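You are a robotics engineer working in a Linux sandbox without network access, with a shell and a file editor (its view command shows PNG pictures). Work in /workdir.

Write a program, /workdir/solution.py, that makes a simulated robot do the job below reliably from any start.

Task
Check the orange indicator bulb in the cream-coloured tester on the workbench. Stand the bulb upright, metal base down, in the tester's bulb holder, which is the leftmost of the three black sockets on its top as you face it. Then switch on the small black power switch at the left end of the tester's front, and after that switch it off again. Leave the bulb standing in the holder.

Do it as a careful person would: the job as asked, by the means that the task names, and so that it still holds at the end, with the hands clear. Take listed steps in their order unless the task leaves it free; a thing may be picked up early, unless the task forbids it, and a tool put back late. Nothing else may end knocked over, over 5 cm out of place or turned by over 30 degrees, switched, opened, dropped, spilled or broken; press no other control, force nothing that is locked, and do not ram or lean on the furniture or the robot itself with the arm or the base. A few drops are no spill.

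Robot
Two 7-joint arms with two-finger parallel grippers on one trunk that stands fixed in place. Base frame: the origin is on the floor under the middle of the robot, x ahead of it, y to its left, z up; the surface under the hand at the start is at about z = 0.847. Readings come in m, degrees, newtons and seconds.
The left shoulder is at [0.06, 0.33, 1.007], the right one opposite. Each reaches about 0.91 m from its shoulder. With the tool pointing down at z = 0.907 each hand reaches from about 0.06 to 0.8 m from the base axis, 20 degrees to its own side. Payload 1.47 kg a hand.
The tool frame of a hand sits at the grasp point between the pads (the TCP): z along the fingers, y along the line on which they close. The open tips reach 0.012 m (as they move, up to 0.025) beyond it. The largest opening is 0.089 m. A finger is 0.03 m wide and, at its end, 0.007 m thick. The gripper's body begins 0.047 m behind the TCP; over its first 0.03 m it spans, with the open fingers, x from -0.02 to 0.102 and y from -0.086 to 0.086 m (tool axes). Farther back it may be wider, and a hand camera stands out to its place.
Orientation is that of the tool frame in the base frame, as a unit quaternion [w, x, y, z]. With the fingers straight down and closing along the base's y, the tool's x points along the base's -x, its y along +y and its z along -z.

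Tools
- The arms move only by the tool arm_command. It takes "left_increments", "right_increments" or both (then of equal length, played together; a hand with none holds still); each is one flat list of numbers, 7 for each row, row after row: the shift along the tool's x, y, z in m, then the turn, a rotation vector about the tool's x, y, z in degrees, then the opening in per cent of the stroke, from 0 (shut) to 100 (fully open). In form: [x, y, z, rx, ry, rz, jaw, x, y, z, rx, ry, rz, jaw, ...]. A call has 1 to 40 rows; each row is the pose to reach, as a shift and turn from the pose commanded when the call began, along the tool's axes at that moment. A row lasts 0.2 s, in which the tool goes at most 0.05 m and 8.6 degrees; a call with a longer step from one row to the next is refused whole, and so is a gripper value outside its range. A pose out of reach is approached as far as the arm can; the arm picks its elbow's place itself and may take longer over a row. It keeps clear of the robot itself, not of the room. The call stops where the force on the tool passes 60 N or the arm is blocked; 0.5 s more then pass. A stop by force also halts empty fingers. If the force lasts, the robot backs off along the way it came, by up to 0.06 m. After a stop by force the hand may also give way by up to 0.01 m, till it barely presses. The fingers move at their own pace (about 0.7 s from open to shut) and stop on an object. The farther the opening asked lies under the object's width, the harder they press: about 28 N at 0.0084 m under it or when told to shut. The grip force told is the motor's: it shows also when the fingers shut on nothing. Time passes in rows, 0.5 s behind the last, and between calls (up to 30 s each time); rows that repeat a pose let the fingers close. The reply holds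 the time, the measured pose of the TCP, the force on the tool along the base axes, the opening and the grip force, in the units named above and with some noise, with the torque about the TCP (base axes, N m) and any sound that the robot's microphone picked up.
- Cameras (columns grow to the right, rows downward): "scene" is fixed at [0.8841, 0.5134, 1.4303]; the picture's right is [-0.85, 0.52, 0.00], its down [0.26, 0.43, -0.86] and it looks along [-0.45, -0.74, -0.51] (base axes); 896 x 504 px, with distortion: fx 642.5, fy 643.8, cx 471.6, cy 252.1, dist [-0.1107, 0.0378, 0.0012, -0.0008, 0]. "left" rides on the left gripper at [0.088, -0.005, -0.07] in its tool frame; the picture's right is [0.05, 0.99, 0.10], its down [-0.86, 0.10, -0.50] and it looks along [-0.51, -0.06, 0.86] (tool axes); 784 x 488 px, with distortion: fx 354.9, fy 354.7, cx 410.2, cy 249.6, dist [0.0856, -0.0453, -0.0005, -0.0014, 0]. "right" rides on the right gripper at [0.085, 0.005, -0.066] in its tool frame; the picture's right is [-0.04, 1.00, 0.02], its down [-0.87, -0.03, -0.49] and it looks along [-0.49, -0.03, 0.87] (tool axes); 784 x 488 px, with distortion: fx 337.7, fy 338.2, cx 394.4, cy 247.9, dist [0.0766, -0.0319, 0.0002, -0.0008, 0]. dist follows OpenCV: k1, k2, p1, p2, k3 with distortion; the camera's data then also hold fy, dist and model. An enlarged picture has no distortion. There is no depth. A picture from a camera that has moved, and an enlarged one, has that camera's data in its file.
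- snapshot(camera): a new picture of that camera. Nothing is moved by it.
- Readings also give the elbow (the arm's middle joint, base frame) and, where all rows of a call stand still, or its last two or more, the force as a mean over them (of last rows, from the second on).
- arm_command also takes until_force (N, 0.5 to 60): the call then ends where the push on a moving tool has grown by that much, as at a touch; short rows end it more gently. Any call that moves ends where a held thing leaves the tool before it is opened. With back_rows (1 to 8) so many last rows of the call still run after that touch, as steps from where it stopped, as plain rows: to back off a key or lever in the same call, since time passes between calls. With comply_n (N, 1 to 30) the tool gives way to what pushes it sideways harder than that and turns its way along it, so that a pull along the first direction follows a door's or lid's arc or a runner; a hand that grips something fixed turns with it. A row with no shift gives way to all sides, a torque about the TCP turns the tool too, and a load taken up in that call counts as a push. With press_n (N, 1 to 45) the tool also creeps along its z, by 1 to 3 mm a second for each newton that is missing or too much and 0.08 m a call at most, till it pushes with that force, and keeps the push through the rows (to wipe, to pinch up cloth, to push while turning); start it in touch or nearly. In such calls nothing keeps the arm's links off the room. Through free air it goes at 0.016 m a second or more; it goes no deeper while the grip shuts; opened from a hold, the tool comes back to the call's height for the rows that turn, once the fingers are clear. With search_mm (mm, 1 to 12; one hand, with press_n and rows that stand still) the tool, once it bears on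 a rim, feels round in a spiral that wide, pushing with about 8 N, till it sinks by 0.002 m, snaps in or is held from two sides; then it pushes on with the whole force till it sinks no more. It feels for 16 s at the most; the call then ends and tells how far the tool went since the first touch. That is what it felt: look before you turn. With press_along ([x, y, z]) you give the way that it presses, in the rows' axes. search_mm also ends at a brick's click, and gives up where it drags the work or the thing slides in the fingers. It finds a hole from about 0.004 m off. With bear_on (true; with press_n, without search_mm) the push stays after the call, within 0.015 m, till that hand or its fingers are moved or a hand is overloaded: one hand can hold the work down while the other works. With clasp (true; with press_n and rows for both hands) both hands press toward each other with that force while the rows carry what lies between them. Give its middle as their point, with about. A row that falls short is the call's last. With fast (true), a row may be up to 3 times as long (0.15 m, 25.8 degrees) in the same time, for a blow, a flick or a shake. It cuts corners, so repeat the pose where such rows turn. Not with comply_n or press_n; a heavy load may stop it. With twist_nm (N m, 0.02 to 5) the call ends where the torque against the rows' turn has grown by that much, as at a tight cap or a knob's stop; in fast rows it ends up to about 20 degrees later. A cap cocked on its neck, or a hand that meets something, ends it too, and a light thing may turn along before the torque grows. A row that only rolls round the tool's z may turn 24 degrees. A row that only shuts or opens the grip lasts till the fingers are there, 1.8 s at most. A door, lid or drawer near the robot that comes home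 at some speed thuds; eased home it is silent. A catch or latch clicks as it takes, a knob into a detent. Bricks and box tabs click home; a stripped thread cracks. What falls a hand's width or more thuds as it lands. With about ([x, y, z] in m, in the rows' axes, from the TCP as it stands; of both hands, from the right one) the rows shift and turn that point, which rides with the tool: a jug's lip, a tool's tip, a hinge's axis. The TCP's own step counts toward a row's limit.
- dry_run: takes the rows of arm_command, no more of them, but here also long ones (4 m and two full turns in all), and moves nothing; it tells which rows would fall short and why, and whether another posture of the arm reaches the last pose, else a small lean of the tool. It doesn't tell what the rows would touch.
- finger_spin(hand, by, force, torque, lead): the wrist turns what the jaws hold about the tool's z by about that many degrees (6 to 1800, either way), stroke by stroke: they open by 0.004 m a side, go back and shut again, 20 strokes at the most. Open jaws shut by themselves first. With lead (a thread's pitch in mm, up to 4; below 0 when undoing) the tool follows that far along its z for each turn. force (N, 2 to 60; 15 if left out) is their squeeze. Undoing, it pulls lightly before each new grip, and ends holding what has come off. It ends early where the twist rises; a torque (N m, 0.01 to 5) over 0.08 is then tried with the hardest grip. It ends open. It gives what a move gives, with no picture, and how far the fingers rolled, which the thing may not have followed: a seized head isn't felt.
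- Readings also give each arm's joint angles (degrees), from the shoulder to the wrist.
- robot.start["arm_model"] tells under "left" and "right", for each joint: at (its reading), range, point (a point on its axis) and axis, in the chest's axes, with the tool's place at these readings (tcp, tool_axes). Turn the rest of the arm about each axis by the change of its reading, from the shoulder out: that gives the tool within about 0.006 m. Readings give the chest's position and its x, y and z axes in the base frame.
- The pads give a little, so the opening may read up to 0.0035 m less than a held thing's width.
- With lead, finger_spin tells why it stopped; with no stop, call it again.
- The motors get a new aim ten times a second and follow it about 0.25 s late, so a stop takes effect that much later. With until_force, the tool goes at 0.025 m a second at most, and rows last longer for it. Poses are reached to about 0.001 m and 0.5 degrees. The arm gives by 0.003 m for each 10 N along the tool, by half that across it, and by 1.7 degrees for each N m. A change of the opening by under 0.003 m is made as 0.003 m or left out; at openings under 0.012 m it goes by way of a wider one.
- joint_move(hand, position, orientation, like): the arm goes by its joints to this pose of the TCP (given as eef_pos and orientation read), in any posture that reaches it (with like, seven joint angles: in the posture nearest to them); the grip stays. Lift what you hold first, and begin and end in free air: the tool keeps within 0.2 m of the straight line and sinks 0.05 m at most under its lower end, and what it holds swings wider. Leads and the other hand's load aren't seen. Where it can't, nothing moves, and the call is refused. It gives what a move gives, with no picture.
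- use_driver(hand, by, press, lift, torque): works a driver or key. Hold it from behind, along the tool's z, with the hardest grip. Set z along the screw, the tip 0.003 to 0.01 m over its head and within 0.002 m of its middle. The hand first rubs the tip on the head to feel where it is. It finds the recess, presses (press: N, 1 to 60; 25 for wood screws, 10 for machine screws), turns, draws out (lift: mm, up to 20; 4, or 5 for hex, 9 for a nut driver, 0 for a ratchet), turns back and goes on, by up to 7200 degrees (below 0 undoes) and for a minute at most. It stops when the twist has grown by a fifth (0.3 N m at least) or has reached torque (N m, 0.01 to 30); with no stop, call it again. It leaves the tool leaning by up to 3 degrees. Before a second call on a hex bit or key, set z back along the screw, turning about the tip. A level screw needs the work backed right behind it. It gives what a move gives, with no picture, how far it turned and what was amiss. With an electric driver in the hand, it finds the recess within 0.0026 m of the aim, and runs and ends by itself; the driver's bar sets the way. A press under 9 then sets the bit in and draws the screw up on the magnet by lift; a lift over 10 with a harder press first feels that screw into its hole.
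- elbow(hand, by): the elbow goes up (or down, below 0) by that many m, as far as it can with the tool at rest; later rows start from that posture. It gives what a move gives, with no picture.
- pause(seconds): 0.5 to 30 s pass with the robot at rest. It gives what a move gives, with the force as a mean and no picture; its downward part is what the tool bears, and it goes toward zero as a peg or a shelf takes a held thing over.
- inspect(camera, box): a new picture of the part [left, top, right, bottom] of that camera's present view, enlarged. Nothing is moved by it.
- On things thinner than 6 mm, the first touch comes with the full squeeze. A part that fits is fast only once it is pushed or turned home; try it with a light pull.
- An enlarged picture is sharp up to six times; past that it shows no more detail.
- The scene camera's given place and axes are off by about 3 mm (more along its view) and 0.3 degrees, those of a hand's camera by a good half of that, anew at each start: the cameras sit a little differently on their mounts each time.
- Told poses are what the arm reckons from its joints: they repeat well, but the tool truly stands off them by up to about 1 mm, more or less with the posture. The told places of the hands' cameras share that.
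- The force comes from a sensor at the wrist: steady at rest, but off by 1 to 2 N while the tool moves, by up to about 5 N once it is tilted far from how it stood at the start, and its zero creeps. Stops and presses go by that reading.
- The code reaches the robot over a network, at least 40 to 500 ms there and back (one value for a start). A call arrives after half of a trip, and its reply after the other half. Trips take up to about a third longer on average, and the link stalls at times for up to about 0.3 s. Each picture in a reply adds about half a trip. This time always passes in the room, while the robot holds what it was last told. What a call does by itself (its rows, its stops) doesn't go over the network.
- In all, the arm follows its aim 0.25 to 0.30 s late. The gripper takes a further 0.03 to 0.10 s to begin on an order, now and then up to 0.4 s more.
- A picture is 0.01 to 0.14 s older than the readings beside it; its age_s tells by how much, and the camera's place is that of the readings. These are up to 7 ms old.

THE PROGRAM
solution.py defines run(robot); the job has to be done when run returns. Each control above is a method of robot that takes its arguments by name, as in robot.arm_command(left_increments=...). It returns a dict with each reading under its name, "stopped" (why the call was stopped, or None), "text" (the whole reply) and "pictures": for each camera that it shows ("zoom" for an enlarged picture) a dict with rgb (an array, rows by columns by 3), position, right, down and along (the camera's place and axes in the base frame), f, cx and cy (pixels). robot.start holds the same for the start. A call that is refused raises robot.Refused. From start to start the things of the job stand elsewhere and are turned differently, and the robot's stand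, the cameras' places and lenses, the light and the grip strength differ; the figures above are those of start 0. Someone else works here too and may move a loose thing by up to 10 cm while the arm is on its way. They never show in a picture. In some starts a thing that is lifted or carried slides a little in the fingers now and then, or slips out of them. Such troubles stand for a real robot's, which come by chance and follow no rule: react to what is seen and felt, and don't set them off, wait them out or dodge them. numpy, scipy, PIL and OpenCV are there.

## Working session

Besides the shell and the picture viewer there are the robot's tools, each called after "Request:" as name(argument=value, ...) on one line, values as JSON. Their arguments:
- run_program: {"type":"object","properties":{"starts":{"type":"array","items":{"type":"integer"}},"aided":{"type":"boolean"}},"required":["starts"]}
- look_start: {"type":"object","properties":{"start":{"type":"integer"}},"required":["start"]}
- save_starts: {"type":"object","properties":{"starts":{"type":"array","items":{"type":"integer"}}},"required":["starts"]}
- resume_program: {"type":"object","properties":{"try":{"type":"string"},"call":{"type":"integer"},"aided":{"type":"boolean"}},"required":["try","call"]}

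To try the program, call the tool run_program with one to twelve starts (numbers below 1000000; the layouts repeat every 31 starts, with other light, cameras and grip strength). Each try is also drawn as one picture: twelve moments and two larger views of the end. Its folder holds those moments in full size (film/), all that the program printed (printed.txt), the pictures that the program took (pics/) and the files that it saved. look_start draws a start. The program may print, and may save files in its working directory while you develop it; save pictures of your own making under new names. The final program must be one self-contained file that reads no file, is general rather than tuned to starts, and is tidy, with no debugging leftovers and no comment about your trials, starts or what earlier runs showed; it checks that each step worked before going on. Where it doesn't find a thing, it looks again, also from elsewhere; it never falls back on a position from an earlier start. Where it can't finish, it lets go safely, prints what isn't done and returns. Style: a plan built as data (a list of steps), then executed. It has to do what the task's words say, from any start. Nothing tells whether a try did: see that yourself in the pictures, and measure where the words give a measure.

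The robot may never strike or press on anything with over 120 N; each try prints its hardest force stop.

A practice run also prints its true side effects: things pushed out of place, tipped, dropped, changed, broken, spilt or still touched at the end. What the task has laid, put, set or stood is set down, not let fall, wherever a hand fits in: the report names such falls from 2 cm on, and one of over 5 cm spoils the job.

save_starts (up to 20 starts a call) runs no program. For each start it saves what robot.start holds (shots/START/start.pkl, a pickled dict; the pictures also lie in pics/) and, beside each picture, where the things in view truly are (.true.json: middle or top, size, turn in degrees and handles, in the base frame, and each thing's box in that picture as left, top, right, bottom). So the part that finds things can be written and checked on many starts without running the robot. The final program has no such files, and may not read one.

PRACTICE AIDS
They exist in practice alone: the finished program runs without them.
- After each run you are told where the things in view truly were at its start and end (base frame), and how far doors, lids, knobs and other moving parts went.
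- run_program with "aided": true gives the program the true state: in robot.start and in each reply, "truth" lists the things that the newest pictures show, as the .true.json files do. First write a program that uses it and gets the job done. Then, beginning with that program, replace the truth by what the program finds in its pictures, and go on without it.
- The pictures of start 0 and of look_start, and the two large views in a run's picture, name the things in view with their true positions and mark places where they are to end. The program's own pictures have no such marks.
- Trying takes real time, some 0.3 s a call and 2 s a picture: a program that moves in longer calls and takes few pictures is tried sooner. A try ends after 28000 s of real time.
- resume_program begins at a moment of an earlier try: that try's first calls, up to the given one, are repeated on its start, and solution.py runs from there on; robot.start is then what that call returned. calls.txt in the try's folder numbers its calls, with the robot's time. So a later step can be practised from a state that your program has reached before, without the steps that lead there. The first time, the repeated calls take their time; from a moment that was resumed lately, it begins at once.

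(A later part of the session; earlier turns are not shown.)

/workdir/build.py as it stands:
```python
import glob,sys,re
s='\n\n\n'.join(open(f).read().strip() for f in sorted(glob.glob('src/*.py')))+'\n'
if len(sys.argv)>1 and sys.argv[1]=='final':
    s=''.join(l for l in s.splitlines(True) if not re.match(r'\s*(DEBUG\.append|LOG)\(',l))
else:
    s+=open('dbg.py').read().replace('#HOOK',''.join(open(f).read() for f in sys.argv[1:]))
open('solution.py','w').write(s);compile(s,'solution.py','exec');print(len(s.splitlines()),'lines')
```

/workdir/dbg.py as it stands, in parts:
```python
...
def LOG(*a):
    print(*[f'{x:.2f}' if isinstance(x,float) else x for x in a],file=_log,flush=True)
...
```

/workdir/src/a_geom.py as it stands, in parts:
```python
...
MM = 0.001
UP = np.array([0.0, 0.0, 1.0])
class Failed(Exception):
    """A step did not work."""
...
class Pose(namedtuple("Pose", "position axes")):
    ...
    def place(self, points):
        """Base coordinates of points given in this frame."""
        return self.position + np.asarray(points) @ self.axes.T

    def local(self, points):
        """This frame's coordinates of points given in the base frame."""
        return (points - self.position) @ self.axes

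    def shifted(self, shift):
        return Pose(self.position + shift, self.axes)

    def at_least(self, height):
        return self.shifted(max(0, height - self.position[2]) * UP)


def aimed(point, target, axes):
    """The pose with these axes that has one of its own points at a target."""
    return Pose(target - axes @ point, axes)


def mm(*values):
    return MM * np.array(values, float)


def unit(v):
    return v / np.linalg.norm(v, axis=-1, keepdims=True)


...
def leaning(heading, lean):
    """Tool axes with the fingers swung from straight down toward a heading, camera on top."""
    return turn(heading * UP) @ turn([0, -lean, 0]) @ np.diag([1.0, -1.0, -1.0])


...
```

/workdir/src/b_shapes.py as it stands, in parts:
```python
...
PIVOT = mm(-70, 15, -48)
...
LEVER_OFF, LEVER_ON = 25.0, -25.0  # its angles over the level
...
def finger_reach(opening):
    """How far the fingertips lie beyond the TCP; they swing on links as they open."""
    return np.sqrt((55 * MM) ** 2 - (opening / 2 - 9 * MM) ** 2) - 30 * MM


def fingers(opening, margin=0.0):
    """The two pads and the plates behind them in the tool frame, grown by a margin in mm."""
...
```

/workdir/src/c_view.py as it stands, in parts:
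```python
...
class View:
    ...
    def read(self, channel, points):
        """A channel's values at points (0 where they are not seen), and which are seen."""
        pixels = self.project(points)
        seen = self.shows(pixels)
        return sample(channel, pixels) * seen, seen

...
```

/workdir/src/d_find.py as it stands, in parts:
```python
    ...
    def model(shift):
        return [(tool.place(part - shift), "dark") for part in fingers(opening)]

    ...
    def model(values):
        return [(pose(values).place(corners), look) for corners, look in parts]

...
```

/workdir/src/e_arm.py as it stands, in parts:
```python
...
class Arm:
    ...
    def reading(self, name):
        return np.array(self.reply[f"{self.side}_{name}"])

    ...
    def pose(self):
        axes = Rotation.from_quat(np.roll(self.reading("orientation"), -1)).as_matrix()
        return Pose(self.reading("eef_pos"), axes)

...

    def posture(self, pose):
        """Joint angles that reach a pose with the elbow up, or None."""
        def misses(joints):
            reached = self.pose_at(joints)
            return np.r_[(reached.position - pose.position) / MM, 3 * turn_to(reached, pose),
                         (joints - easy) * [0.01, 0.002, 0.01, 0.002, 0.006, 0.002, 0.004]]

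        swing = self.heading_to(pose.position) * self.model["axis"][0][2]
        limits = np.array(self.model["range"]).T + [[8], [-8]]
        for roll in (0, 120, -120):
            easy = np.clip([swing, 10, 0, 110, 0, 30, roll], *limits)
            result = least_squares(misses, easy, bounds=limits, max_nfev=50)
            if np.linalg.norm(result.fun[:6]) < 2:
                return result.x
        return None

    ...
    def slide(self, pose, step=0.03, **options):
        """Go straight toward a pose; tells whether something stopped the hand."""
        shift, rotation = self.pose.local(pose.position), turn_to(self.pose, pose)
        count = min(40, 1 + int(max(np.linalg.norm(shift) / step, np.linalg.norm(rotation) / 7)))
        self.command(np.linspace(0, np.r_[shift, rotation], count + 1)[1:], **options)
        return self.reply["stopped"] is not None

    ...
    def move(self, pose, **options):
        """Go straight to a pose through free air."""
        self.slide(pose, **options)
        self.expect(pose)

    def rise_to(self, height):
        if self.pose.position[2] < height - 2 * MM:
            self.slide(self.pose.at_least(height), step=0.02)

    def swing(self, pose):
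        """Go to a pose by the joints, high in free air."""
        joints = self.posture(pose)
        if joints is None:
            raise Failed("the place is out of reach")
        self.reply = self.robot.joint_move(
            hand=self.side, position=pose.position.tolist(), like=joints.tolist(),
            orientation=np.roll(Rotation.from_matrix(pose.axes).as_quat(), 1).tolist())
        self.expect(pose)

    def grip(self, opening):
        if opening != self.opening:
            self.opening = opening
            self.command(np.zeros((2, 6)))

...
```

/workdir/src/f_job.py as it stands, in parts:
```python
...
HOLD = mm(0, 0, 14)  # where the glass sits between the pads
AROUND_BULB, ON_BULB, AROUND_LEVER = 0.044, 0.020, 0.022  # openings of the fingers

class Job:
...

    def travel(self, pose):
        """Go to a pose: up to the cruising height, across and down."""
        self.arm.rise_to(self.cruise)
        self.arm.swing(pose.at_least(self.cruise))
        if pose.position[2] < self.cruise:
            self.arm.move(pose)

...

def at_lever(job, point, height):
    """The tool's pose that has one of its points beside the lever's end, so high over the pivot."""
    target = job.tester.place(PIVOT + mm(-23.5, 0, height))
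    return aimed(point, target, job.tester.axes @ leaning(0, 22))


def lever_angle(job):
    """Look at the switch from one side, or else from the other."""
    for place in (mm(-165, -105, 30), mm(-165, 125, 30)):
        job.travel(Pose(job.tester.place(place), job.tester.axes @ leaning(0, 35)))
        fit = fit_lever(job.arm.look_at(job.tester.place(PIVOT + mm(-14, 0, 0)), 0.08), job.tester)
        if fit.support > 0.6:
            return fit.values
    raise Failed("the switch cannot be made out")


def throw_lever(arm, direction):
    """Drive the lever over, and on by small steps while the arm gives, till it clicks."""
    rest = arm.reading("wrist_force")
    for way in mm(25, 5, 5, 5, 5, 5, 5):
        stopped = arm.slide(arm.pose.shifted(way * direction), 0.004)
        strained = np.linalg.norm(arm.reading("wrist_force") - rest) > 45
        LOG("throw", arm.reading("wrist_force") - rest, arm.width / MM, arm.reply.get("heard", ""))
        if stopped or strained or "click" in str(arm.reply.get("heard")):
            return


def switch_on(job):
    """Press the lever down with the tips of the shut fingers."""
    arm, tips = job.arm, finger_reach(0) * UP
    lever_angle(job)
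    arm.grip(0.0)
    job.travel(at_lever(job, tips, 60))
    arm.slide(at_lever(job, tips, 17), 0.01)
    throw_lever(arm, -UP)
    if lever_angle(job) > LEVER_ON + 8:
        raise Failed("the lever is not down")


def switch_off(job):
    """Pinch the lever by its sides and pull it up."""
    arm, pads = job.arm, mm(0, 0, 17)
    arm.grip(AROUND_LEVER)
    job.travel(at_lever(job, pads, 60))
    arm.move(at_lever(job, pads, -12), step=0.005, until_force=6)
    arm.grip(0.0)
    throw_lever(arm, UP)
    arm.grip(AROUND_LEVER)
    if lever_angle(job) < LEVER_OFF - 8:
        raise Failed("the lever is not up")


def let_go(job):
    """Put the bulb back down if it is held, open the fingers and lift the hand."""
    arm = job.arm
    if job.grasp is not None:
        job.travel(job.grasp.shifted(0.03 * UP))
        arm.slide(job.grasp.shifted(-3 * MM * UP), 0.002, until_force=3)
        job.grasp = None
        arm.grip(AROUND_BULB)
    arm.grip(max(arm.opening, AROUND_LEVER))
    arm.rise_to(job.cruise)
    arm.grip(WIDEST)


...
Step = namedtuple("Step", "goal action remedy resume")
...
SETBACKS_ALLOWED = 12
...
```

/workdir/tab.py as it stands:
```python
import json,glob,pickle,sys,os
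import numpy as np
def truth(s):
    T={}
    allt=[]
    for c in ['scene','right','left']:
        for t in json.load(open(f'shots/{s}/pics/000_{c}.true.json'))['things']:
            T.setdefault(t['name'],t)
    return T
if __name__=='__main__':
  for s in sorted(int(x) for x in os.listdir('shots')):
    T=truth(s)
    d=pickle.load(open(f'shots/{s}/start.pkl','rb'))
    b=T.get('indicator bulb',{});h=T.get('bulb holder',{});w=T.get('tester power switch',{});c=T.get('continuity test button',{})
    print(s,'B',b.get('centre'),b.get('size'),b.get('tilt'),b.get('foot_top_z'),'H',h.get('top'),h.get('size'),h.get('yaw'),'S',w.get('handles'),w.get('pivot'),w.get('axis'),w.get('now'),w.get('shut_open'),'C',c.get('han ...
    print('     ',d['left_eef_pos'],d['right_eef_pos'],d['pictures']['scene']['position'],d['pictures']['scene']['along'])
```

Request:
run_program(starts=[0], aided=true)

```text
start 0: the program ran to its end; ended at 431 s after 246 calls; force stops 1, the hardest at 60 N; side effects: none; picture: runs/010_start0/film.png
truly, at the start (base frame, m): indicator bulb middle [0.608, -0.12, 0.871], turned 127.0 degrees; bulb holder top [0.775, -0.058, 0.935], turned -95.0 degrees; tester power switch middle [0.693, -0.035, 0.894], turned to 0.0 degrees (shut 0.0, open 50.0); relay middle [0.547, -0.17, 0.86], turned -37.0 degrees; tail light bulb middle [0.631, 0.052, 0.871], turned -54.0 degrees; tail light bulb middle [0.64, -0.014, 0.871], turned -141.0 degrees; fuse middle [0.597, -0.06, 0.85], turned 29.0 degrees; relay middle [0.599, -0.292, 0.86], turned -51.0 degrees; chamber pressure dial middle [0.707, 0.109, 0.895], turned to 0.0 degrees (shut 0.0, open 180.0); new spark plug middle [0.654, 0.295, 0.856], turned -3.0 degrees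; continuity test button middle [0.679, -0.24, 0.882], slid to -0.0 (shut 0.0, open 0.006); spark test button middle [0.722, 0.233, 0.897], slid to -0.0 (shut 0.0, open 0.006)
truly, at the end (base frame, m): indicator bulb middle [0.776, -0.058, 0.959], turned 137.0 degrees; bulb holder top [0.775, -0.058, 0.935], turned -95.0 degrees; tester power switch middle [0.693, -0.035, 0.881], turned to 50.0 degrees (shut 0.0, open 50.0); relay middle [0.547, -0.17, 0.86], turned -37.0 degrees; continuity test button middle [0.679, -0.24, 0.882], slid to -0.0 (shut 0.0, open 0.006); fuse middle [0.597, -0.06, 0.85], turned 29.0 degrees; tail light bulb middle [0.64, -0.014, 0.871], turned -141.0 degrees; relay middle [0.599, -0.292, 0.86], turned -51.0 degrees; scorched fuse middle [0.692, -0.06, 0.85], turned 42.0 degrees; tail light bulb middle [0.631, 0.052, 0.871], turned -54.0 degrees; injector tester bleed valve middle [0.621, -0.4, 0.879], turned to 90.0 degrees (shut 0.0, open 90.0); chamber pressure dial middle [0.707, 0.109, 0.895], turned to 0.0 degrees (shut 0.0, open 180.0); diesel injector middle [0.595, -0.41, 0.859], turned -5.0 degrees; injector tester lever middle [0.7, -0.565, 1.069], turned to -0.0 degrees (shut 0.0, open 35.0); diesel injector middle [0.583, -0.54, 0.859], turned -5.0 degrees
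truly, parts that move: tester power switch turns from 0 (shut) to 50 (open) degrees: 0 at the start, 0 to 50 on the way, 50 at the end; chamber pressure dial turns from 0 (shut) to 180 (open) degrees: 0 at the start, 0 to 0 on the way, 0 at the end; continuity test button slides from 0 (shut) to 6 (open) mm: -0 at the start, -0 to -0 on the way, -0 at the end; spark test button slides from 0 (shut) to 6 (open) mm: -0 at the start, -0 to -0 on the way, -0 at the end; main bench second drawer slides from 0 (shut) to 340 (open) mm: 0 at the start, 0 to 0 on the way, 0 at the end; injector tester bleed valve turns from 0 (shut) to 90 (open) degrees: 90 at the start, 90 to 90 on the way, 90 at the end; injector tester lever turns from 0 (shut) to 35 (open) degrees: -0 at the start, -0 to -0 on the way, -0 at the end
Could not switch the tester off: the lever is not up
Could not switch the tester off: the lever is not up
Could not switch the tester off: the lever is not up
Could not switch the tester off: the lever is not up
Could not switch the tester off: the lever is not up
Could not switch the tester off: the lever is not up
Could not switch the tester off: the lever is not up
Could not switch the tester off: the lever is not up
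Could not switch the tester off: the lever is not up
Could not switch the tester off: the lever is not up
Could not switch the tester off: the lever is not up
Could not switch the tester off: the lever is not up
Not done: switch the tester off, see that the bulb still stands, take the hand away
```

```bash
cd /workdir && ls runs/010_start0; cat runs/010_start0/log.txt
```

```text
calls.txt
f02_fit_camera.jpg
f03_fit_tester.jpg
f04_fit_tester.jpg
f05_fit_tester.jpg
f08_fit_bulb.jpg
f09_fit_bulb.jpg
f10_fit_bulb.jpg
f11_fit_bulb_from_above.jpg
f12_fit_bulb_from_above.jpg
f13_fit_bulb_from_above.jpg
f14_fit_bulb_from_above.jpg
f15_fit_lever.jpg
f16_fit_lever.jpg
f17_fit_lever.jpg
f18_fit_lever.jpg
f19_fit_lever.jpg
f20_fit_lever.jpg
f21_fit_lever.jpg
f22_fit_lever.jpg
f23_fit_lever.jpg
f24_fit_lever.jpg
f25_fit_lever.jpg
f26_fit_lever.jpg
f27_fit_lever.jpg
f28_fit_lever.jpg
film
film.png
log.txt
pics
printed.txt
rec.pkl
solution.py
find_tester 0
   spot_tester [780. -65. 923.]
ready_arm 0
     swing 11.00 [0.5, 0.0, 1.115] [ 34 -14   2 128   2  21  -2]
align_camera 11.00
   fit_camera [-2.3 -2.2  2.6] 97.00
measure_tester 11.00
     swing 13.50 [0.667, -0.083, 1.073] [36 23 -2 90 -8 23 12]
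   fit_tester [775.4 -57.5 935.8] -4.69 88.00 err [0.4 0.5 0.8] -5.00
     swing 15.30 [0.736, -0.025, 1.048] [25 30  3 84 -1 22  0]
   fit_tester [775.2 -57.5 936.3] -4.72 72.00 err [0.2 0.5 1.3] -5.00
   fit_tester [775.1 -57.6 936.3] -4.73 66.00 err [0.1 0.4 1.3] -5.00
find_bulb 16.60
   spot_bulb [ 610.  -125.   872.3]
     swing 20.90 [0.599, -0.044, 1.048] [ 33   9   2 114  13  13 -17]
     swing 25.40 [0.529, -0.129, 1.048] [ 48   9  -4 113 -12  13  15]
   spot_bulb [ 610.  -120.   876.3]
   fit_bulb foot [-161.1  -75.7  -86.5] tilt 0.46 [100. 100.] w 88.70 err [0.2 0.4 2.7] 0
pick_bulb 26.70
grasp 0.00 0.00 45.00
     swing 30.50 [0.6, -0.113, 1.048] [ 39  17   1 103  -1  15   1]
   fit_bulb foot [-161.4  -75.9  -88.8] tilt 0.49 [100.   0.] w 43.90 err [-0.1  0.2  0.4] 0
   fit_bulb foot [-161.8  -75.9  -87.8] tilt 0.40 [100.   0.] w 43.90 err [-0.5  0.2  1.4] 0
insert_bulb 43.20
     swing 44.90 [0.767, -0.053, 1.048] [29 39 -1 68  1 28 -1]
   fit_bulb_from_above foot [-0.3  0.7 39.4] tilt 0.68 [100.   0. 100.] w 24.80 err [-0.3 -0.1  1.7] 0
   fit_bulb_from_above foot [ 0.2 -0.3 20.1] tilt 0.38 [100.   0. 100.] w 24.80 err [0.4 0.2 1.4] 1
   * arm_command 52.40 stopped in row 12 (left hand): the force on the tool changed by as much as was asked; the commanded pose now l 
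   fit_bulb_from_above foot [ 0.6 -0.   1. ] tilt 0.26 [ 99.   0. 100.] w 24.80 err [-0.4  0.4  2.3] 1
release_bulb 52.40
check_bulb 56.60
     swing 58.80 [0.766, -0.053, 1.048] [29 39 -1 69  1 27  0]
   fit_bulb_from_above foot [1.  0.1 0.7] tilt 0.51 [100.   0.  93.] w 44.50 err [-0.1  0.6  2. ] 0
switch_on 59.80
     swing 63.50 [0.602, -0.149, 1.048] [ 50  31  -3  73 -27  52  55]
   fit_lever 26.29 94.00 0.00
     swing 70.50 [0.674, -0.034, 1.048] [ 33  35   1  62 -12  64  33]
   * arm_command 76.50 stopped in row 7 (left hand): the force on the tool passed its limit at 60 N (the readings are from after the  click
throw [0.1 0.  0.5] 0.00 click
     swing 80.50 [0.602, -0.149, 1.048] [ 51  31  -6  73 -26  52  54]
   fit_lever -23.66 96.00 50.00
switch_off 82.10
     swing 87.60 [0.677, -0.034, 1.048] [ 34  36  -1  60 -11  65  32]
throw [ 16.8 -10.1 -24.9] 13.90 
throw [ 19.1 -11.6 -25.5] 13.90 
throw [ 20.  -12.1 -24.8] 13.90 
   * arm_command 100.90 stopped in row 2 (left hand): the arm was blocked (hand on something outside); the commanded pose is now the m 
throw [ 3.5 -3.1 -3.5] 13.90 
     swing 107.20 [0.602, -0.149, 1.048] [ 51  31  -6  73 -26  52  54]
   fit_lever -23.24 97.00 50.00
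Could not switch the tester off: the lever is not up
let_go 108.70
switch_off 112.80
     swing 116.10 [0.677, -0.034, 1.048] [ 34  36  -1  60 -11  65  32]
throw [ 16.3  -9.9 -24.6] 13.90 
throw [ 18.4 -10.6 -25.2] 13.90 
throw [ 19.7 -11.8 -25.2] 13.90 
   * arm_command 129.40 stopped in row 2 (left hand): the arm was blocked (hand on something outside); the commanded pose is now the m 
throw [ 1.9 -2.5 -2.2] 13.90 
     swing 135.20 [0.602, -0.149, 1.048] [ 51  31  -6  73 -26  52  54]
   fit_lever -22.98 97.00 50.00
Could not switch the tester off: the lever is not up
let_go 136.70
switch_off 140.80
     swing 144.20 [0.677, -0.034, 1.048] [ 34  36  -1  61 -11  64  32]
throw [ 16.   -9.2 -25.2] 13.90 
throw [ 18.  -10.1 -25. ] 13.90 
throw [ 19.6 -11.3 -25.6] 13.90 
   * arm_command 157.60 stopped in row 2 (left hand): the arm was blocked (hand on something outside); the commanded pose is now the m 
throw [ 5.2 -4.3 -4. ] 13.90 
     swing 163.60 [0.602, -0.149, 1.048] [ 51  31  -6  72 -26  52  54]
   fit_lever -23.74 96.00 50.00
Could not switch the tester off: the lever is not up
let_go 165.80
switch_off 169.80
     swing 174.00 [0.677, -0.034, 1.048] [ 34  36  -1  61 -11  64  32]
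throw [ 16.3 -10.2 -24.8] 13.90 
throw [ 18.8 -11.6 -25.9] 13.90 
throw [ 19.7 -11.9 -25.2] 13.90 
   * arm_command 187.00 stopped in row 2 (left hand): the arm was blocked (hand on something outside); the commanded pose is now the m 
throw [ 4.4 -3.6 -5. ] 13.90 
     swing 192.40 [0.602, -0.149, 1.048] [ 51  31  -6  73 -26  52  54]
   fit_lever -22.91 97.00 50.00
Could not switch the tester off: the lever is not up
let_go 193.80
switch_off 198.30
     swing 201.40 [0.677, -0.034, 1.048] [ 34  36  -1  61 -11  64  32]
throw [ 17.8 -10.8 -24.5] 13.90 
throw [ 19.4 -11.9 -24.9] 13.90 
throw [ 21.1 -13.1 -25.7] 13.90 
   * arm_command 214.90 stopped in row 2 (left hand): the arm was blocked (hand on something outside); the commanded pose is now the m 
throw [ 4.4 -3.9 -3.7] 13.90 
     swing 220.80 [0.602, -0.149, 1.048] [ 51  31  -6  73 -26  52  54]
   fit_lever -23.07 97.00 50.00
Could not switch the tester off: the lever is not up
let_go 222.30
switch_off 226.30
     swing 229.60 [0.677, -0.034, 1.048] [ 34  36  -1  61 -11  64  32]
throw [ 13.2  -8.5 -24.3] 13.90 
throw [ 15.7  -9.8 -24.7] 13.90 
throw [ 17.1 -10.6 -24.7] 13.90 
   * arm_command 243.20 stopped in row 2 (left hand): the arm was blocked (hand on something outside); the commanded pose is now the m 
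throw [ 2.2 -3.  -3.6] 13.90 
     swing 249.20 [0.602, -0.149, 1.048] [ 51  31  -6  73 -26  52  54]
   fit_lever -23.18 97.00 50.00
Could not switch the tester off: the lever is not up
let_go 250.70
switch_off 254.70
     swing 257.90 [0.677, -0.034, 1.048] [ 34  36  -1  60 -11  65  32]
throw [ 15.8  -9.  -25.2] 13.90 
throw [ 17.3  -9.8 -25.7] 13.90 
throw [ 22.1 -12.6 -26.8] 13.90 
   * arm_command 271.30 stopped in row 2 (left hand): the arm was blocked (hand on something outside); the commanded pose is now the m 
throw [ 5.1 -3.4 -4.4] 13.90 
     swing 277.60 [0.602, -0.149, 1.048] [ 51  31  -6  73 -26  52  54]
   fit_lever -23.37 97.00 50.00
Could not switch the tester off: the lever is not up
let_go 279.10
switch_off 283.40
     swing 287.50 [0.677, -0.034, 1.048] [ 34  36  -1  60 -11  65  32]
throw [ 18.4 -11.4 -25.7] 13.90 
throw [ 20.3 -12.2 -26.4] 13.90 
throw [ 22.1 -13.6 -26.8] 13.90 
   * arm_command 300.80 stopped in row 2 (left hand): the arm was blocked (hand on something outside); the commanded pose is now the m 
throw [ 6.7 -5.5 -5.8] 13.90 
     swing 308.40 [0.602, -0.149, 1.048] [ 51  31  -6  73 -26  52  54]
   fit_lever -22.90 97.00 50.00
Could not switch the tester off: the lever is not up
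let_go 310.70
switch_off 314.80
     swing 317.90 [0.677, -0.034, 1.048] [ 34  36  -1  61 -11  64  32]
throw [ 13.3  -8.1 -24.3] 13.90 
throw [ 15.7  -9.8 -24.9] 13.90 
throw [ 17.  -10.5 -24.7] 13.90 
   * arm_command 332.60 stopped in row 2 (left hand): the arm was blocked (hand on something outside); the commanded pose is now the m 
throw [ 2.1 -3.  -2.5] 13.90 
     swing 338.10 [0.602, -0.149, 1.048] [ 51  31  -6  73 -26  52  54]
   fit_lever -22.79 97.00 50.00
Could not switch the tester off: the lever is not up
let_go 339.60
switch_off 343.90
     swing 347.20 [0.677, -0.034, 1.048] [ 34  36  -1  60 -11  65  32]
throw [ 15.1  -8.5 -26.1] 13.90 
throw [ 17.7  -9.8 -27.1] 13.90 
throw [ 21.4 -12.3 -27.6] 13.90 
   * arm_command 360.60 stopped in row 2 (left hand): the arm was blocked (hand on something outside); the commanded pose is now the m 
throw [ 4.4 -3.2 -4.6] 13.90 
     swing 366.40 [0.602, -0.149, 1.048] [ 51  31  -6  73 -25  52  54]
   fit_lever -22.47 96.00 50.00
Could not switch the tester off: the lever is not up
let_go 368.00
switch_off 372.20
     swing 375.60 [0.677, -0.034, 1.048] [ 34  36  -1  60 -11  65  32]
throw [ 12.3  -8.1 -24.4] 13.90 
throw [ 14.6  -9.4 -24.8] 13.90 
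throw [ 16.4 -10.6 -25.2] 13.90 
   * arm_command 389.00 stopped in row 2 (left hand): the arm was blocked (hand on something outside); the commanded pose is now the m 
throw [ 3.  -2.8 -5. ] 13.90 
     swing 395.20 [0.602, -0.149, 1.048] [ 51  31  -5  73 -25  52  54]
   fit_lever -22.79 97.00 50.00
Could not switch the tester off: the lever is not up
let_go 396.70
switch_off 400.70
     swing 404.10 [0.677, -0.034, 1.048] [ 34  36  -1  61 -11  64  32]
throw [ 13.   -8.  -24.1] 13.90 
throw [ 17.1 -10.7 -25.1] 13.90 
throw [ 18.8 -11.9 -25.2] 13.90 
   * arm_command 417.50 stopped in row 2 (left hand): the arm was blocked (hand on something outside); the commanded pose is now the m 
throw [ 2.6 -1.9 -3.3] 13.90 
     swing 424.20 [0.602, -0.149, 1.048] [ 51  31  -6  73 -26  52  54]
   fit_lever -23.26 97.00 50.00
Could not switch the tester off: the lever is not up
Not done: switch the tester off, see that the bulb still stands, take the hand away
```

```bash
cd /workdir
python - <<'E'
s=open('src/e_arm.py').read()
s=s.replace('''    def posture(self, pose):
        """Joint angles that reach a pose with the elbow up, or None."""''','''    def posture(self, pose, elbow_out=0):
        """Joint angles that reach a pose, the upper arm so far outward of the way there; or None."""''')
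s=s.replace('''self.model["axis"][0][2]
''','''self.model["axis"][0][2] - elbow_out
''')
s=s.replace('[0.01, 0.002, 0.01, 0.002, 0.006, 0.002, 0.004]','[0.03, 0.002, 0.004, 0.002, 0.006, 0.002, 0.004]')
s=s.replace('''    def swing(self, pose):''','''    def swing(self, pose, elbow_out):''').replace('joints = self.posture(pose)','joints = self.posture(pose, elbow_out)')
open('src/e_arm.py','w').write(s)
s=open('src/f_job.py').read()
s=s.replace('def travel(self, pose):','def travel(self, pose, elbow_out=0):').replace('swing(pose.at_least(self.cruise))','swing(pose.at_least(self.cruise), elbow_out)')
s=s.replace('''def at_lever(job, point, height):
    """The tool's pose that has one of its points beside the lever's end, so high over the pivot."""
    target = job.tester.place(PIVOT + mm(-23.5, 0, height))''','''def at_lever(job, point, out, height):
    """The tool's pose that has one of its points so many mm before and over the lever's pivot."""
    target = job.tester.place(PIVOT + mm(-out, 0, height))''')
open('src/f_job.py','w').write(s)
E
cat > h1.py <<'E'
def experiment(job):
    arm=job.arm;tips=finger_reach(0)*UP;pads=mm(0,0,17)
    def drive(d,ways,pt):
        rest=arm.reading('wrist_force');o=''
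        for w in ways:
            st=arm.slide(arm.pose.shifted(w*MM*d),0.003);F=(arm.reading('wrist_force')-rest)@job.tester.axes
            o+=f"z{(job.tester.local(arm.pose.place(pt))-PIVOT)[2]/MM:.0f}:{F[0]:.0f},{F[2]:.0f} "
            if st or arm.reply.get('heard') or np.linalg.norm(F)>50: break
        LOG('  ',o,arm.width/MM,arm.reading('joint angles').round());return arm.reply.get('heard')
    on=False
    for out,el in((35,0),(30,0),(24,25),(24,40),(30,40),(35,40)):
        if not on:
            arm.grip(0.0);job.travel(at_lever(job,tips,25,40));arm.slide(at_lever(job,tips,25,17),0.01)
            drive(-UP,[6]+[3]*9 if out==35 else [18]+[3]*4,tips);on=True
        arm.rise_to(job.cruise);arm.grip(0.020);LOG('try',out,el)
        job.travel(at_lever(job,pads,out,40),el);arm.slide(at_lever(job,pads,out,-12),0.005,until_force=6);arm.grip(0.0)
        on=not drive(UP,[5]*10,pads);arm.grip(0.020);arm.rise_to(job.cruise)
PLAN=PLAN[:4]+[Step('x',experiment,None,experiment)];SETBACKS_ALLOWED=1
E
python build.py h1.py
```

```text
1031 lines
```

Request:
run_program(starts=[0], aided=true)

```text
start 0: the program ran to its end; ended at 227 s after 136 calls; force stops 0; side effects: none; picture: runs/011_start0/film.png
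truly, at the start (base frame, m): indicator bulb middle [0.608, -0.12, 0.871], turned 127.0 degrees; bulb holder top [0.775, -0.058, 0.935], turned -95.0 degrees; tester power switch middle [0.693, -0.035, 0.894], turned to 0.0 degrees (shut 0.0, open 50.0); relay middle [0.547, -0.17, 0.86], turned -37.0 degrees; tail light bulb middle [0.631, 0.052, 0.871], turned -54.0 degrees; tail light bulb middle [0.64, -0.014, 0.871], turned -141.0 degrees; fuse middle [0.597, -0.06, 0.85], turned 29.0 degrees; relay middle [0.599, -0.292, 0.86], turned -51.0 degrees; chamber pressure dial middle [0.707, 0.109, 0.895], turned to 0.0 degrees (shut 0.0, open 180.0); new spark plug middle [0.654, 0.295, 0.856], turned -3.0 degrees; continuity test button middle [0.679, -0.24, 0.882], slid to -0.0 (shut 0.0, open 0.006); spark test button middle [0.722, 0.233, 0.897], slid to -0.0 (shut 0.0, open 0.006)
truly, at the end (base frame, m): indicator bulb middle [0.608, -0.12, 0.871], turned 127.0 degrees; bulb holder top [0.775, -0.058, 0.935], turned -95.0 degrees; tester power switch middle [0.693, -0.035, 0.893], turned to 0.7 degrees (shut 0.0, open 50.0); tail light bulb middle [0.64, -0.014, 0.871], turned -141.0 degrees; tail light bulb middle [0.631, 0.052, 0.871], turned -54.0 degrees; scorched fuse middle [0.692, -0.06, 0.85], turned 42.0 degrees; fuse middle [0.597, -0.06, 0.85], turned 29.0 degrees; chamber pressure dial middle [0.707, 0.109, 0.895], turned to 0.0 degrees (shut 0.0, open 180.0); relay middle [0.547, -0.17, 0.86], turned -37.0 degrees; continuity test button middle [0.679, -0.24, 0.882], slid to -0.0 (shut 0.0, open 0.006); relay middle [0.599, -0.292, 0.86], turned -51.0 degrees; injector tester bleed valve middle [0.621, -0.4, 0.879], turned to 90.0 degrees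 (shut 0.0, open 90.0); diesel injector middle [0.595, -0.41, 0.859], turned -5.0 degrees
truly, parts that move: tester power switch turns from 0 (shut) to 50 (open) degrees: 0 at the start, 0 to 50 on the way, 0.7 at the end; chamber pressure dial turns from 0 (shut) to 180 (open) degrees: 0 at the start, 0 to 0 on the way, 0 at the end; continuity test button slides from 0 (shut) to 6 (open) mm: -0 at the start, -0 to -0 on the way, -0 at the end; spark test button slides from 0 (shut) to 6 (open) mm: -0 at the start, -0 to -0 on the way, -0 at the end; main bench second drawer slides from 0 (shut) to 340 (open) mm: 0 at the start, 0 to 0 on the way, 0 at the end; injector tester bleed valve turns from 0 (shut) to 90 (open) degrees: 90 at the start, 90 to 90 on the way, 90 at the end
Done: the bulb stands in the holder; the tester was switched on and off.
```

```bash
cd /workdir && tail -n +12 runs/011_start0/log.txt
```

```text
   fit_tester [775.2 -57.4 936.4] -4.70 67.00 err [0.2 0.6 1.4] -5.00
     swing 24.20 [0.673, -0.034, 1.048] [ 32  35   3  62 -14  64  33]
   * arm_command 36.20  click
   z14:-2,4 z14:-4,7 z13:-6,10 z13:-8,12 z13:-9,15 z8:-13,12 z-8:-0,-0  0.00 [ 32.  38.   1.  80. -17.  43.  39.]
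try 35 0
     swing 41.30 [0.665, -0.033, 1.048] [ 32  33   3  65 -13  63  33]
   * arm_command 53.80  click
   z-12:0,-7 z-11:3,-12 z-11:7,-17 z-0:-2,-12 z11:-0,-9  13.90 [ 33.  36.   1.  82. -16.  44.  38.]
     swing 60.60 [0.673, -0.034, 1.048] [ 32  35   2  63 -14  64  33]
   * arm_command 68.80  click
   z13:-9,15 z12:-10,17 z-6:-1,-0  0.00 [ 32.  38.   1.  80. -16.  43.  38.]
try 30 0
     swing 73.90 [0.67, -0.034, 1.048] [ 32  34   2  63 -13  64  33]
   * arm_command 87.50  click
   z-12:1,-8 z-12:5,-16 z-11:8,-21 z-10:9,-23 z-4:-2,-17 z7:-0,-16  13.90 [ 32.  37.   1.  80. -15.  46.  37.]
     swing 94.90 [0.673, -0.034, 1.048] [ 33  35   2  62 -13  64  33]
   * arm_command 103.00  click
   z13:-9,14 z12:-10,18 z-7:-1,-0  0.00 [ 33.  38.   0.  80. -16.  43.  39.]
try 24 25
     swing 109.60 [0.676, -0.034, 1.048] [ 14  40  35  60 -36  70  42]
   * arm_command 125.80  click
   z-12:2,-4 z-12:7,-11 z-11:11,-16 z-11:13,-21 z-11:16,-26 z-10:18,-27 z-10:20,-27 z3:5,-26  13.90 [ 11.  44.  33.  76. -40.  54.  49.]
     swing 133.90 [0.673, -0.034, 1.048] [ 32  35   3  62 -14  64  33]
   * arm_command 142.70  click
   z13:-8,15 z12:-10,18 z-6:-0,-0  0.00 [ 32.  38.   1.  81. -17.  43.  39.]
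try 24 40
     swing 149.40 [0.676, -0.034, 1.048] [ 10  42  43  59 -42  72  44]
   * arm_command 166.10 stopped in row 2 (left hand): the arm was blocked (hand on something outside); the commanded pose is now the m 
   z-12:3,-8 z-11:3,-17 z-11:8,-23 z-11:11,-27 z-11:12,-27 z-10:15,-28 z-10:16,-28 z-9:4,-9  13.90 [  8.  48.  39.  73. -45.  57.  50.]
try 30 40
     swing 171.80 [0.67, -0.034, 1.048] [  9  40  44  62 -42  71  45]
   * arm_command 184.20  click
   z-12:1,-7 z-11:4,-17 z-11:6,-22 z-5:-2,-18 z9:-2,-11  13.90 [  6.  44.  40.  77. -47.  55.  52.]
     swing 192.10 [0.673, -0.034, 1.048] [ 32  35   3  62 -14  64  34]
   * arm_command 204.30  click
   z14:-1,3 z14:-3,5 z13:-5,9 z13:-8,12 z13:-10,15 z13:-11,18 z-8:-0,-0  0.00 [ 32.  38.   2.  80. -17.  43.  38.]
try 35 40
     swing 210.30 [0.665, -0.033, 1.048] [  8  40  46  63 -43  71  46]
   * arm_command 222.50  click
   z-13:-1,-6 z-12:2,-16 z-11:2,-20 z1:-8,-11 z10:-4,-9  13.90 [  5.  44.  41.  79. -49.  54.  54.]
Done: the bulb stands in the holder; the tester was switched on and off.
```

```bash
cd /workdir
python - <<'E'
s=open('src/f_job.py').read()
a=s.index('def at_lever');b=s.index('def lever_angle')
s=s[:a]+'''def at_lever(job, point, offset):
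    """The tool's pose that has one of its points at this offset, in mm, from the lever's pivot."""
    return aimed(point, job.tester.place(PIVOT + mm(*offset)), job.tester.axes @ leaning(0, 22))


'''+s[b:]
a=s.index('def throw_lever');b=s.index('def let_go')
s=s[:a]+'''def throw_lever(arm, direction):
    """Drive the lever over, then on by small steps till it clicks; gives the force it took."""
    rest, effort = arm.reading("wrist_force"), 0
    for way in mm(22, *[3] * 10):
        stopped = arm.slide(arm.pose.shifted(way * unit(direction)), 0.003)
        effort = max(effort, np.linalg.norm(arm.reading("wrist_force") - rest))
        LOG("   throw", arm.reading("wrist_force") - rest, arm.width / MM, arm.pose.position[2] / MM)
        if stopped or effort > 45 or "click" in str(arm.reply.get("heard")):
            break
    return effort


def switch_on(job):
    """Press the lever's end down with the tips of the shut fingers."""
    lever_angle(job)
    job.arm.grip(0.0)
    job.travel(at_lever(job, finger_reach(0) * UP, (-23, -3, 45)))
    job.arm.slide(at_lever(job, finger_reach(0) * UP, (-23, -3, 17)), 0.007)
    job.lever_effort = throw_lever(job.arm, job.tester.axes @ [-0.35, 0, -1])
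    if lever_angle(job) > LEVER_ON + 7:
        raise Failed("the lever is not down")


def switch_off(job):
    """Pinch the lever by its sides and pull it up.

    The fingers stay close to the tester, clear of what stands before it.  The arm
    lifts little, so the stiffer the lever, the nearer to its end it is taken.
    """
    arm, pads = job.arm, mm(0, 0, 17)
    out = np.interp(job.lever_effort, (8, 16), (24, 35))
    arm.grip(AROUND_LEVER)
    job.travel(at_lever(job, pads, (-out, 0, 35)), elbow_out=35)
    arm.move(at_lever(job, pads, (-out, 0, -12)), step=0.005, until_force=6)
    arm.grip(0.0)
    throw_lever(arm, UP)
    arm.grip(AROUND_LEVER)
    if lever_angle(job) < LEVER_OFF - 5:
        job.lever_effort = max(job.lever_effort, 8) + 4
        raise Failed("the lever is not up")


'''+s[b:]
s=s.replace('0.044, 0.020, 0.022','0.044, 0.020, 0.020')
open('src/f_job.py','w').write(s)
E
cat > lg.sh <<'E'
#!/bin/bash
# lg.sh RUN pattern
for d in $(ls -d runs/$1_start* | sort -V); do echo "== $d"; grep -E "$2" $d/log.txt | cut -c1-${3:-150}; done
E
chmod +x lg.sh; python build.py
```

```text
1018 lines
```

Request:
run_program(starts=[0,6,8,2], aided=true)

```text
start 0: the program ran to its end; ended at 161 s after 99 calls; force stops 0; side effects: none; picture: runs/012_start0/film.png
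truly, at the start (base frame, m): indicator bulb middle [0.608, -0.12, 0.871], turned 127.0 degrees; bulb holder top [0.775, -0.058, 0.935], turned -95.0 degrees; tester power switch middle [0.693, -0.035, 0.894], turned to 0.0 degrees (shut 0.0, open 50.0); relay middle [0.547, -0.17, 0.86], turned -37.0 degrees; tail light bulb middle [0.631, 0.052, 0.871], turned -54.0 degrees; tail light bulb middle [0.64, -0.014, 0.871], turned -141.0 degrees; fuse middle [0.597, -0.06, 0.85], turned 29.0 degrees; relay middle [0.599, -0.292, 0.86], turned -51.0 degrees; chamber pressure dial middle [0.707, 0.109, 0.895], turned to 0.0 degrees (shut 0.0, open 180.0); new spark plug middle [0.654, 0.295, 0.856], turned -3.0 degrees; continuity test button middle [0.679, -0.24, 0.882], slid to -0.0 (shut 0.0, open 0.006); spark test button middle [0.722, 0.233, 0.897], slid to -0.0 (shut 0.0, open 0.006)
truly, at the end (base frame, m): indicator bulb middle [0.775, -0.058, 0.959], turned 131.0 degrees; bulb holder top [0.775, -0.058, 0.935], turned -95.0 degrees; tester power switch middle [0.693, -0.035, 0.894], turned to 0.3 degrees (shut 0.0, open 50.0); tail light bulb middle [0.631, 0.052, 0.871], turned -54.0 degrees; tail light bulb middle [0.64, -0.014, 0.871], turned -141.0 degrees; chamber pressure dial middle [0.707, 0.109, 0.895], turned to 0.0 degrees (shut 0.0, open 180.0); fuse middle [0.597, -0.06, 0.85], turned 29.0 degrees; scorched fuse middle [0.692, -0.06, 0.85], turned 42.0 degrees; relay middle [0.547, -0.17, 0.86], turned -37.0 degrees; continuity test button middle [0.679, -0.24, 0.882], slid to -0.0 (shut 0.0, open 0.006); relay middle [0.599, -0.292, 0.86], turned -51.0 degrees
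truly, parts that move: tester power switch turns from 0 (shut) to 50 (open) degrees: 0 at the start, 0 to 50 on the way, 0.3 at the end; chamber pressure dial turns from 0 (shut) to 180 (open) degrees: 0 at the start, 0 to 0 on the way, 0 at the end; continuity test button slides from 0 (shut) to 6 (open) mm: -0 at the start, -0 to -0 on the way, -0 at the end; spark test button slides from 0 (shut) to 6 (open) mm: -0 at the start, -0 to -0 on the way, -0 at the end; main bench second drawer slides from 0 (shut) to 340 (open) mm: 0 at the start, 0 to 0 on the way, 0 at the end; injector tester bleed valve turns from 0 (shut) to 90 (open) degrees: 90 at the start, 90 to 90 on the way, 90 at the end; injector tester lever turns from 0 (shut) to 35 (open) degrees: -0 at the start, -0 to -0 on the way, -0 at the end
Could not switch the tester off: the lever is not up
Done: the bulb stands in the holder; the tester was switched on and off.

start 6: the program ran to its end; ended at 131 s after 74 calls; force stops 0; side effects: none; picture: runs/012_start6/film.png
truly, at the start (base frame, m): indicator bulb middle [0.288, -0.115, 0.874], turned -176.0 degrees; bulb holder top [0.714, 0.074, 0.938], turned -91.0 degrees; tester power switch middle [0.63, 0.09, 0.897], turned to 0.0 degrees (shut 0.0, open 50.0); relay middle [0.516, -0.058, 0.864], turned -52.0 degrees; continuity test button middle [0.633, -0.115, 0.885], slid to -0.0 (shut 0.0, open 0.006); injector tester bleed valve middle [0.587, -0.279, 0.882], turned to 90.0 degrees (shut 0.0, open 90.0); relay middle [0.619, -0.087, 0.864], turned -102.0 degrees; diesel injector middle [0.562, -0.292, 0.862], turned -1.0 degrees; scorched fuse middle [0.607, -0.029, 0.853], turned 98.0 degrees; tail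 light bulb middle [0.576, 0.166, 0.874], turned -91.0 degrees; fuse middle [0.574, 0.068, 0.853], turned 59.0 degrees; tail light bulb middle [0.58, 0.118, 0.874], turned -86.0 degrees; chamber pressure dial middle [0.634, 0.235, 0.898], turned to 0.0 degrees (shut 0.0, open 180.0); main bench second drawer middle [0.408, -0.032, 0.718], slid to 0.0 (shut 0.0, open 0.34); injector tester lever middle [0.678, -0.438, 1.072], turned to -0.0 degrees (shut 0.0, open 35.0); diesel injector middle [0.56, -0.422, 0.862], turned -1.0 degrees
truly, at the end (base frame, m): indicator bulb middle [0.714, 0.074, 0.962], turned -134.0 degrees; bulb holder top [0.714, 0.074, 0.938], turned -91.0 degrees; tester power switch middle [0.63, 0.09, 0.897], turned to 0.0 degrees (shut 0.0, open 50.0); tail light bulb middle [0.576, 0.166, 0.874], turned -91.0 degrees; tail light bulb middle [0.58, 0.118, 0.874], turned -86.0 degrees; chamber pressure dial middle [0.634, 0.235, 0.898], turned to 0.0 degrees (shut 0.0, open 180.0); fuse middle [0.574, 0.068, 0.853], turned 59.0 degrees; spark test button middle [0.639, 0.36, 0.9], slid to -0.0 (shut 0.0, open 0.006); relay middle [0.516, -0.058, 0.864], turned -52.0 degrees; scorched fuse middle [0.607, -0.029, 0.853], turned 98.0 degrees; relay middle [0.619, -0.087, 0.864], turned -102.0 degrees; continuity test button middle [0.633, -0.115, 0.885], slid to -0.0 (shut 0.0, open 0.006); new spark plug middle [0.566, 0.416, 0.859], turned 1.0 degrees; new spark plug middle [0.567, 0.466, 0.859], turned -6.0 degrees
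truly, parts that move: tester power switch turns from 0 (shut) to 50 (open) degrees: 0 at the start, 0 to 50 on the way, 0 at the end; continuity test button slides from 0 (shut) to 6 (open) mm: -0 at the start, -0 to -0 on the way, -0 at the end; injector tester bleed valve turns from 0 (shut) to 90 (open) degrees: 90 at the start, 90 to 90 on the way, 90 at the end; chamber pressure dial turns from 0 (shut) to 180 (open) degrees: 0 at the start, 0 to 0 on the way, 0 at the end; main bench second drawer slides from 0 (shut) to 340 (open) mm: 0 at the start, 0 to 0 on the way, 0 at the end; injector tester lever turns from 0 (shut) to 35 (open) degrees: -0 at the start, -0 to -0 on the way, -0 at the end; spark test button slides from 0 (shut) to 6 (open) mm: -0 at the start, -0 to -0 on the way, -0 at the end
Done: the bulb stands in the holder; the tester was switched on and off.

start 8: the program ran to its end; ended at 130 s after 99 calls; force stops 0; side effects: none; picture: runs/012_start8/film.png
truly, at the start (base frame, m): indicator bulb middle [0.615, -0.021, 0.865], turned 23.0 degrees; bulb holder top [0.762, 0.05, 0.929], turned -83.0 degrees; tester power switch middle [0.677, 0.055, 0.887], turned to 0.0 degrees (shut 0.0, open 50.0); relay middle [0.577, -0.077, 0.854], turned -124.0 degrees; relay middle [0.618, -0.217, 0.854], turned -100.0 degrees; scorched fuse middle [0.636, -0.057, 0.844], turned 58.0 degrees; tail light bulb middle [0.623, 0.079, 0.865], turned -40.0 degrees; fuse middle [0.643, 0.036, 0.844], turned 103.0 degrees; continuity test button middle [0.706, -0.148, 0.876], slid to -0.0 (shut 0.0, open 0.006); tail light bulb middle [0.623, 0.126, 0.865], turned -23.0 degrees; main bench second drawer middle [0.473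, -0.096, 0.708], slid to 0.0 (shut 0.0, open 0.34); chamber pressure dial middle [0.66, 0.199, 0.889], turned to 0.0 degrees (shut 0.0, open 180.0)
truly, at the end (base frame, m): indicator bulb middle [0.763, 0.051, 0.953], turned -16.0 degrees; bulb holder top [0.762, 0.05, 0.929], turned -83.0 degrees; tester power switch middle [0.677, 0.055, 0.887], turned to 0.0 degrees (shut 0.0, open 50.0); chamber pressure dial middle [0.66, 0.199, 0.889], turned to 0.0 degrees (shut 0.0, open 180.0); tail light bulb middle [0.623, 0.126, 0.865], turned -23.0 degrees; tail light bulb middle [0.623, 0.079, 0.865], turned -40.0 degrees; fuse middle [0.643, 0.036, 0.844], turned 103.0 degrees; spark test button middle [0.649, 0.323, 0.891], slid to -0.0 (shut 0.0, open 0.006); relay middle [0.577, -0.077, 0.854], turned -124.0 degrees; scorched fuse middle [0.636, -0.057, 0.844], turned 58.0 degrees; new spark plug middle [0.569, 0.369, 0.85], turned 9.0 degrees; continuity test button middle [0.706, -0.148, 0.876], slid to -0.0 (shut 0.0, open 0.006); new spark plug middle [0.563, 0.419, 0.85], turned 2.0 degrees; relay middle [0.618, -0.217, 0.854], turned -100.0 degrees
truly, parts that move: tester power switch turns from 0 (shut) to 50 (open) degrees: 0 at the start, 0 to 50 on the way, 0 at the end; continuity test button slides from 0 (shut) to 6 (open) mm: -0 at the start, -0 to -0 on the way, -0 at the end; main bench second drawer slides from 0 (shut) to 340 (open) mm: 0 at the start, 0 to 0 on the way, 0 at the end; chamber pressure dial turns from 0 (shut) to 180 (open) degrees: 0 at the start, 0 to 0 on the way, 0 at the end; spark test button slides from 0 (shut) to 6 (open) mm: -0 at the start, -0 to -0 on the way, -0 at the end; injector tester bleed valve turns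 from 0 (shut) to 90 (open) degrees: 90 at the start, 90 to 90 on the way, 90 at the end
Could not pick up the bulb: the bulb is no longer where it was
Done: the bulb stands in the holder; the tester was switched on and off.

start 2: the program ran to its end; ended at 150 s after 93 calls; force stops 0; side effects: none; picture: runs/012_start2/film.png
truly, at the start (base frame, m): indicator bulb middle [0.684, 0.027, 0.872], turned -101.0 degrees; bulb holder top [0.789, 0.125, 0.936], turned -88.0 degrees; tester power switch middle [0.705, 0.137, 0.894], turned to 0.0 degrees (shut 0.0, open 50.0); relay middle [0.619, -0.02, 0.863], turned -117.0 degrees; relay middle [0.622, -0.12, 0.863], turned -110.0 degrees; scorched fuse middle [0.602, 0.047, 0.851], turned 132.0 degrees; tail light bulb middle [0.639, 0.166, 0.872], turned -79.0 degrees; tail light bulb middle [0.638, 0.211, 0.872], turned -36.0 degrees
truly, at the end (base frame, m): indicator bulb middle [0.789, 0.125, 0.96], turned -83.0 degrees; bulb holder top [0.789, 0.125, 0.936], turned -88.0 degrees; tester power switch middle [0.705, 0.137, 0.894], turned to 0.0 degrees (shut 0.0, open 50.0); tail light bulb middle [0.639, 0.166, 0.872], turned -79.0 degrees; tail light bulb middle [0.638, 0.211, 0.872], turned -36.0 degrees; chamber pressure dial middle [0.701, 0.282, 0.896], turned to 0.0 degrees (shut 0.0, open 180.0); scorched fuse middle [0.602, 0.047, 0.851], turned 132.0 degrees; fuse middle [0.711, 0.089, 0.851], turned 64.0 degrees; relay middle [0.619, -0.02, 0.863], turned -117.0 degrees; spark test button middle [0.702, 0.407, 0.898], slid to -0.0 (shut 0.0, open 0.006); continuity test button middle [0.716, -0.068, 0.883], slid to -0.0 (shut 0.0, open 0.006); new spark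 plug middle [0.626, 0.46, 0.857], turned 4.0 degrees; relay middle [0.622, -0.12, 0.863], turned -110.0 degrees; new spark plug middle [0.624, 0.51, 0.857], turned -3.0 degrees
truly, parts that move: tester power switch turns from 0 (shut) to 50 (open) degrees: 0 at the start, 0 to 50 on the way, 0 at the end; continuity test button slides from 0 (shut) to 6 (open) mm: -0 at the start, -0 to -0 on the way, -0 at the end; injector tester bleed valve turns from 0 (shut) to 90 (open) degrees: 90 at the start, 90 to 90 on the way, 90 at the end; main bench second drawer slides from 0 (shut) to 340 (open) mm: 0 at the start, 0 to 0 on the way, 0 at the end; chamber pressure dial turns from 0 (shut) to 180 (open) degrees: 0 at the start, 0 to 0 on the way, 0 at the end; spark test button slides from 0 (shut) to 6 (open) mm: -0 at the start, -0 to -0 on the way, -0 at the end
Could not pick up the bulb: the bulb is no longer where it was
Done: the bulb stands in the holder; the tester was switched on and off.
```

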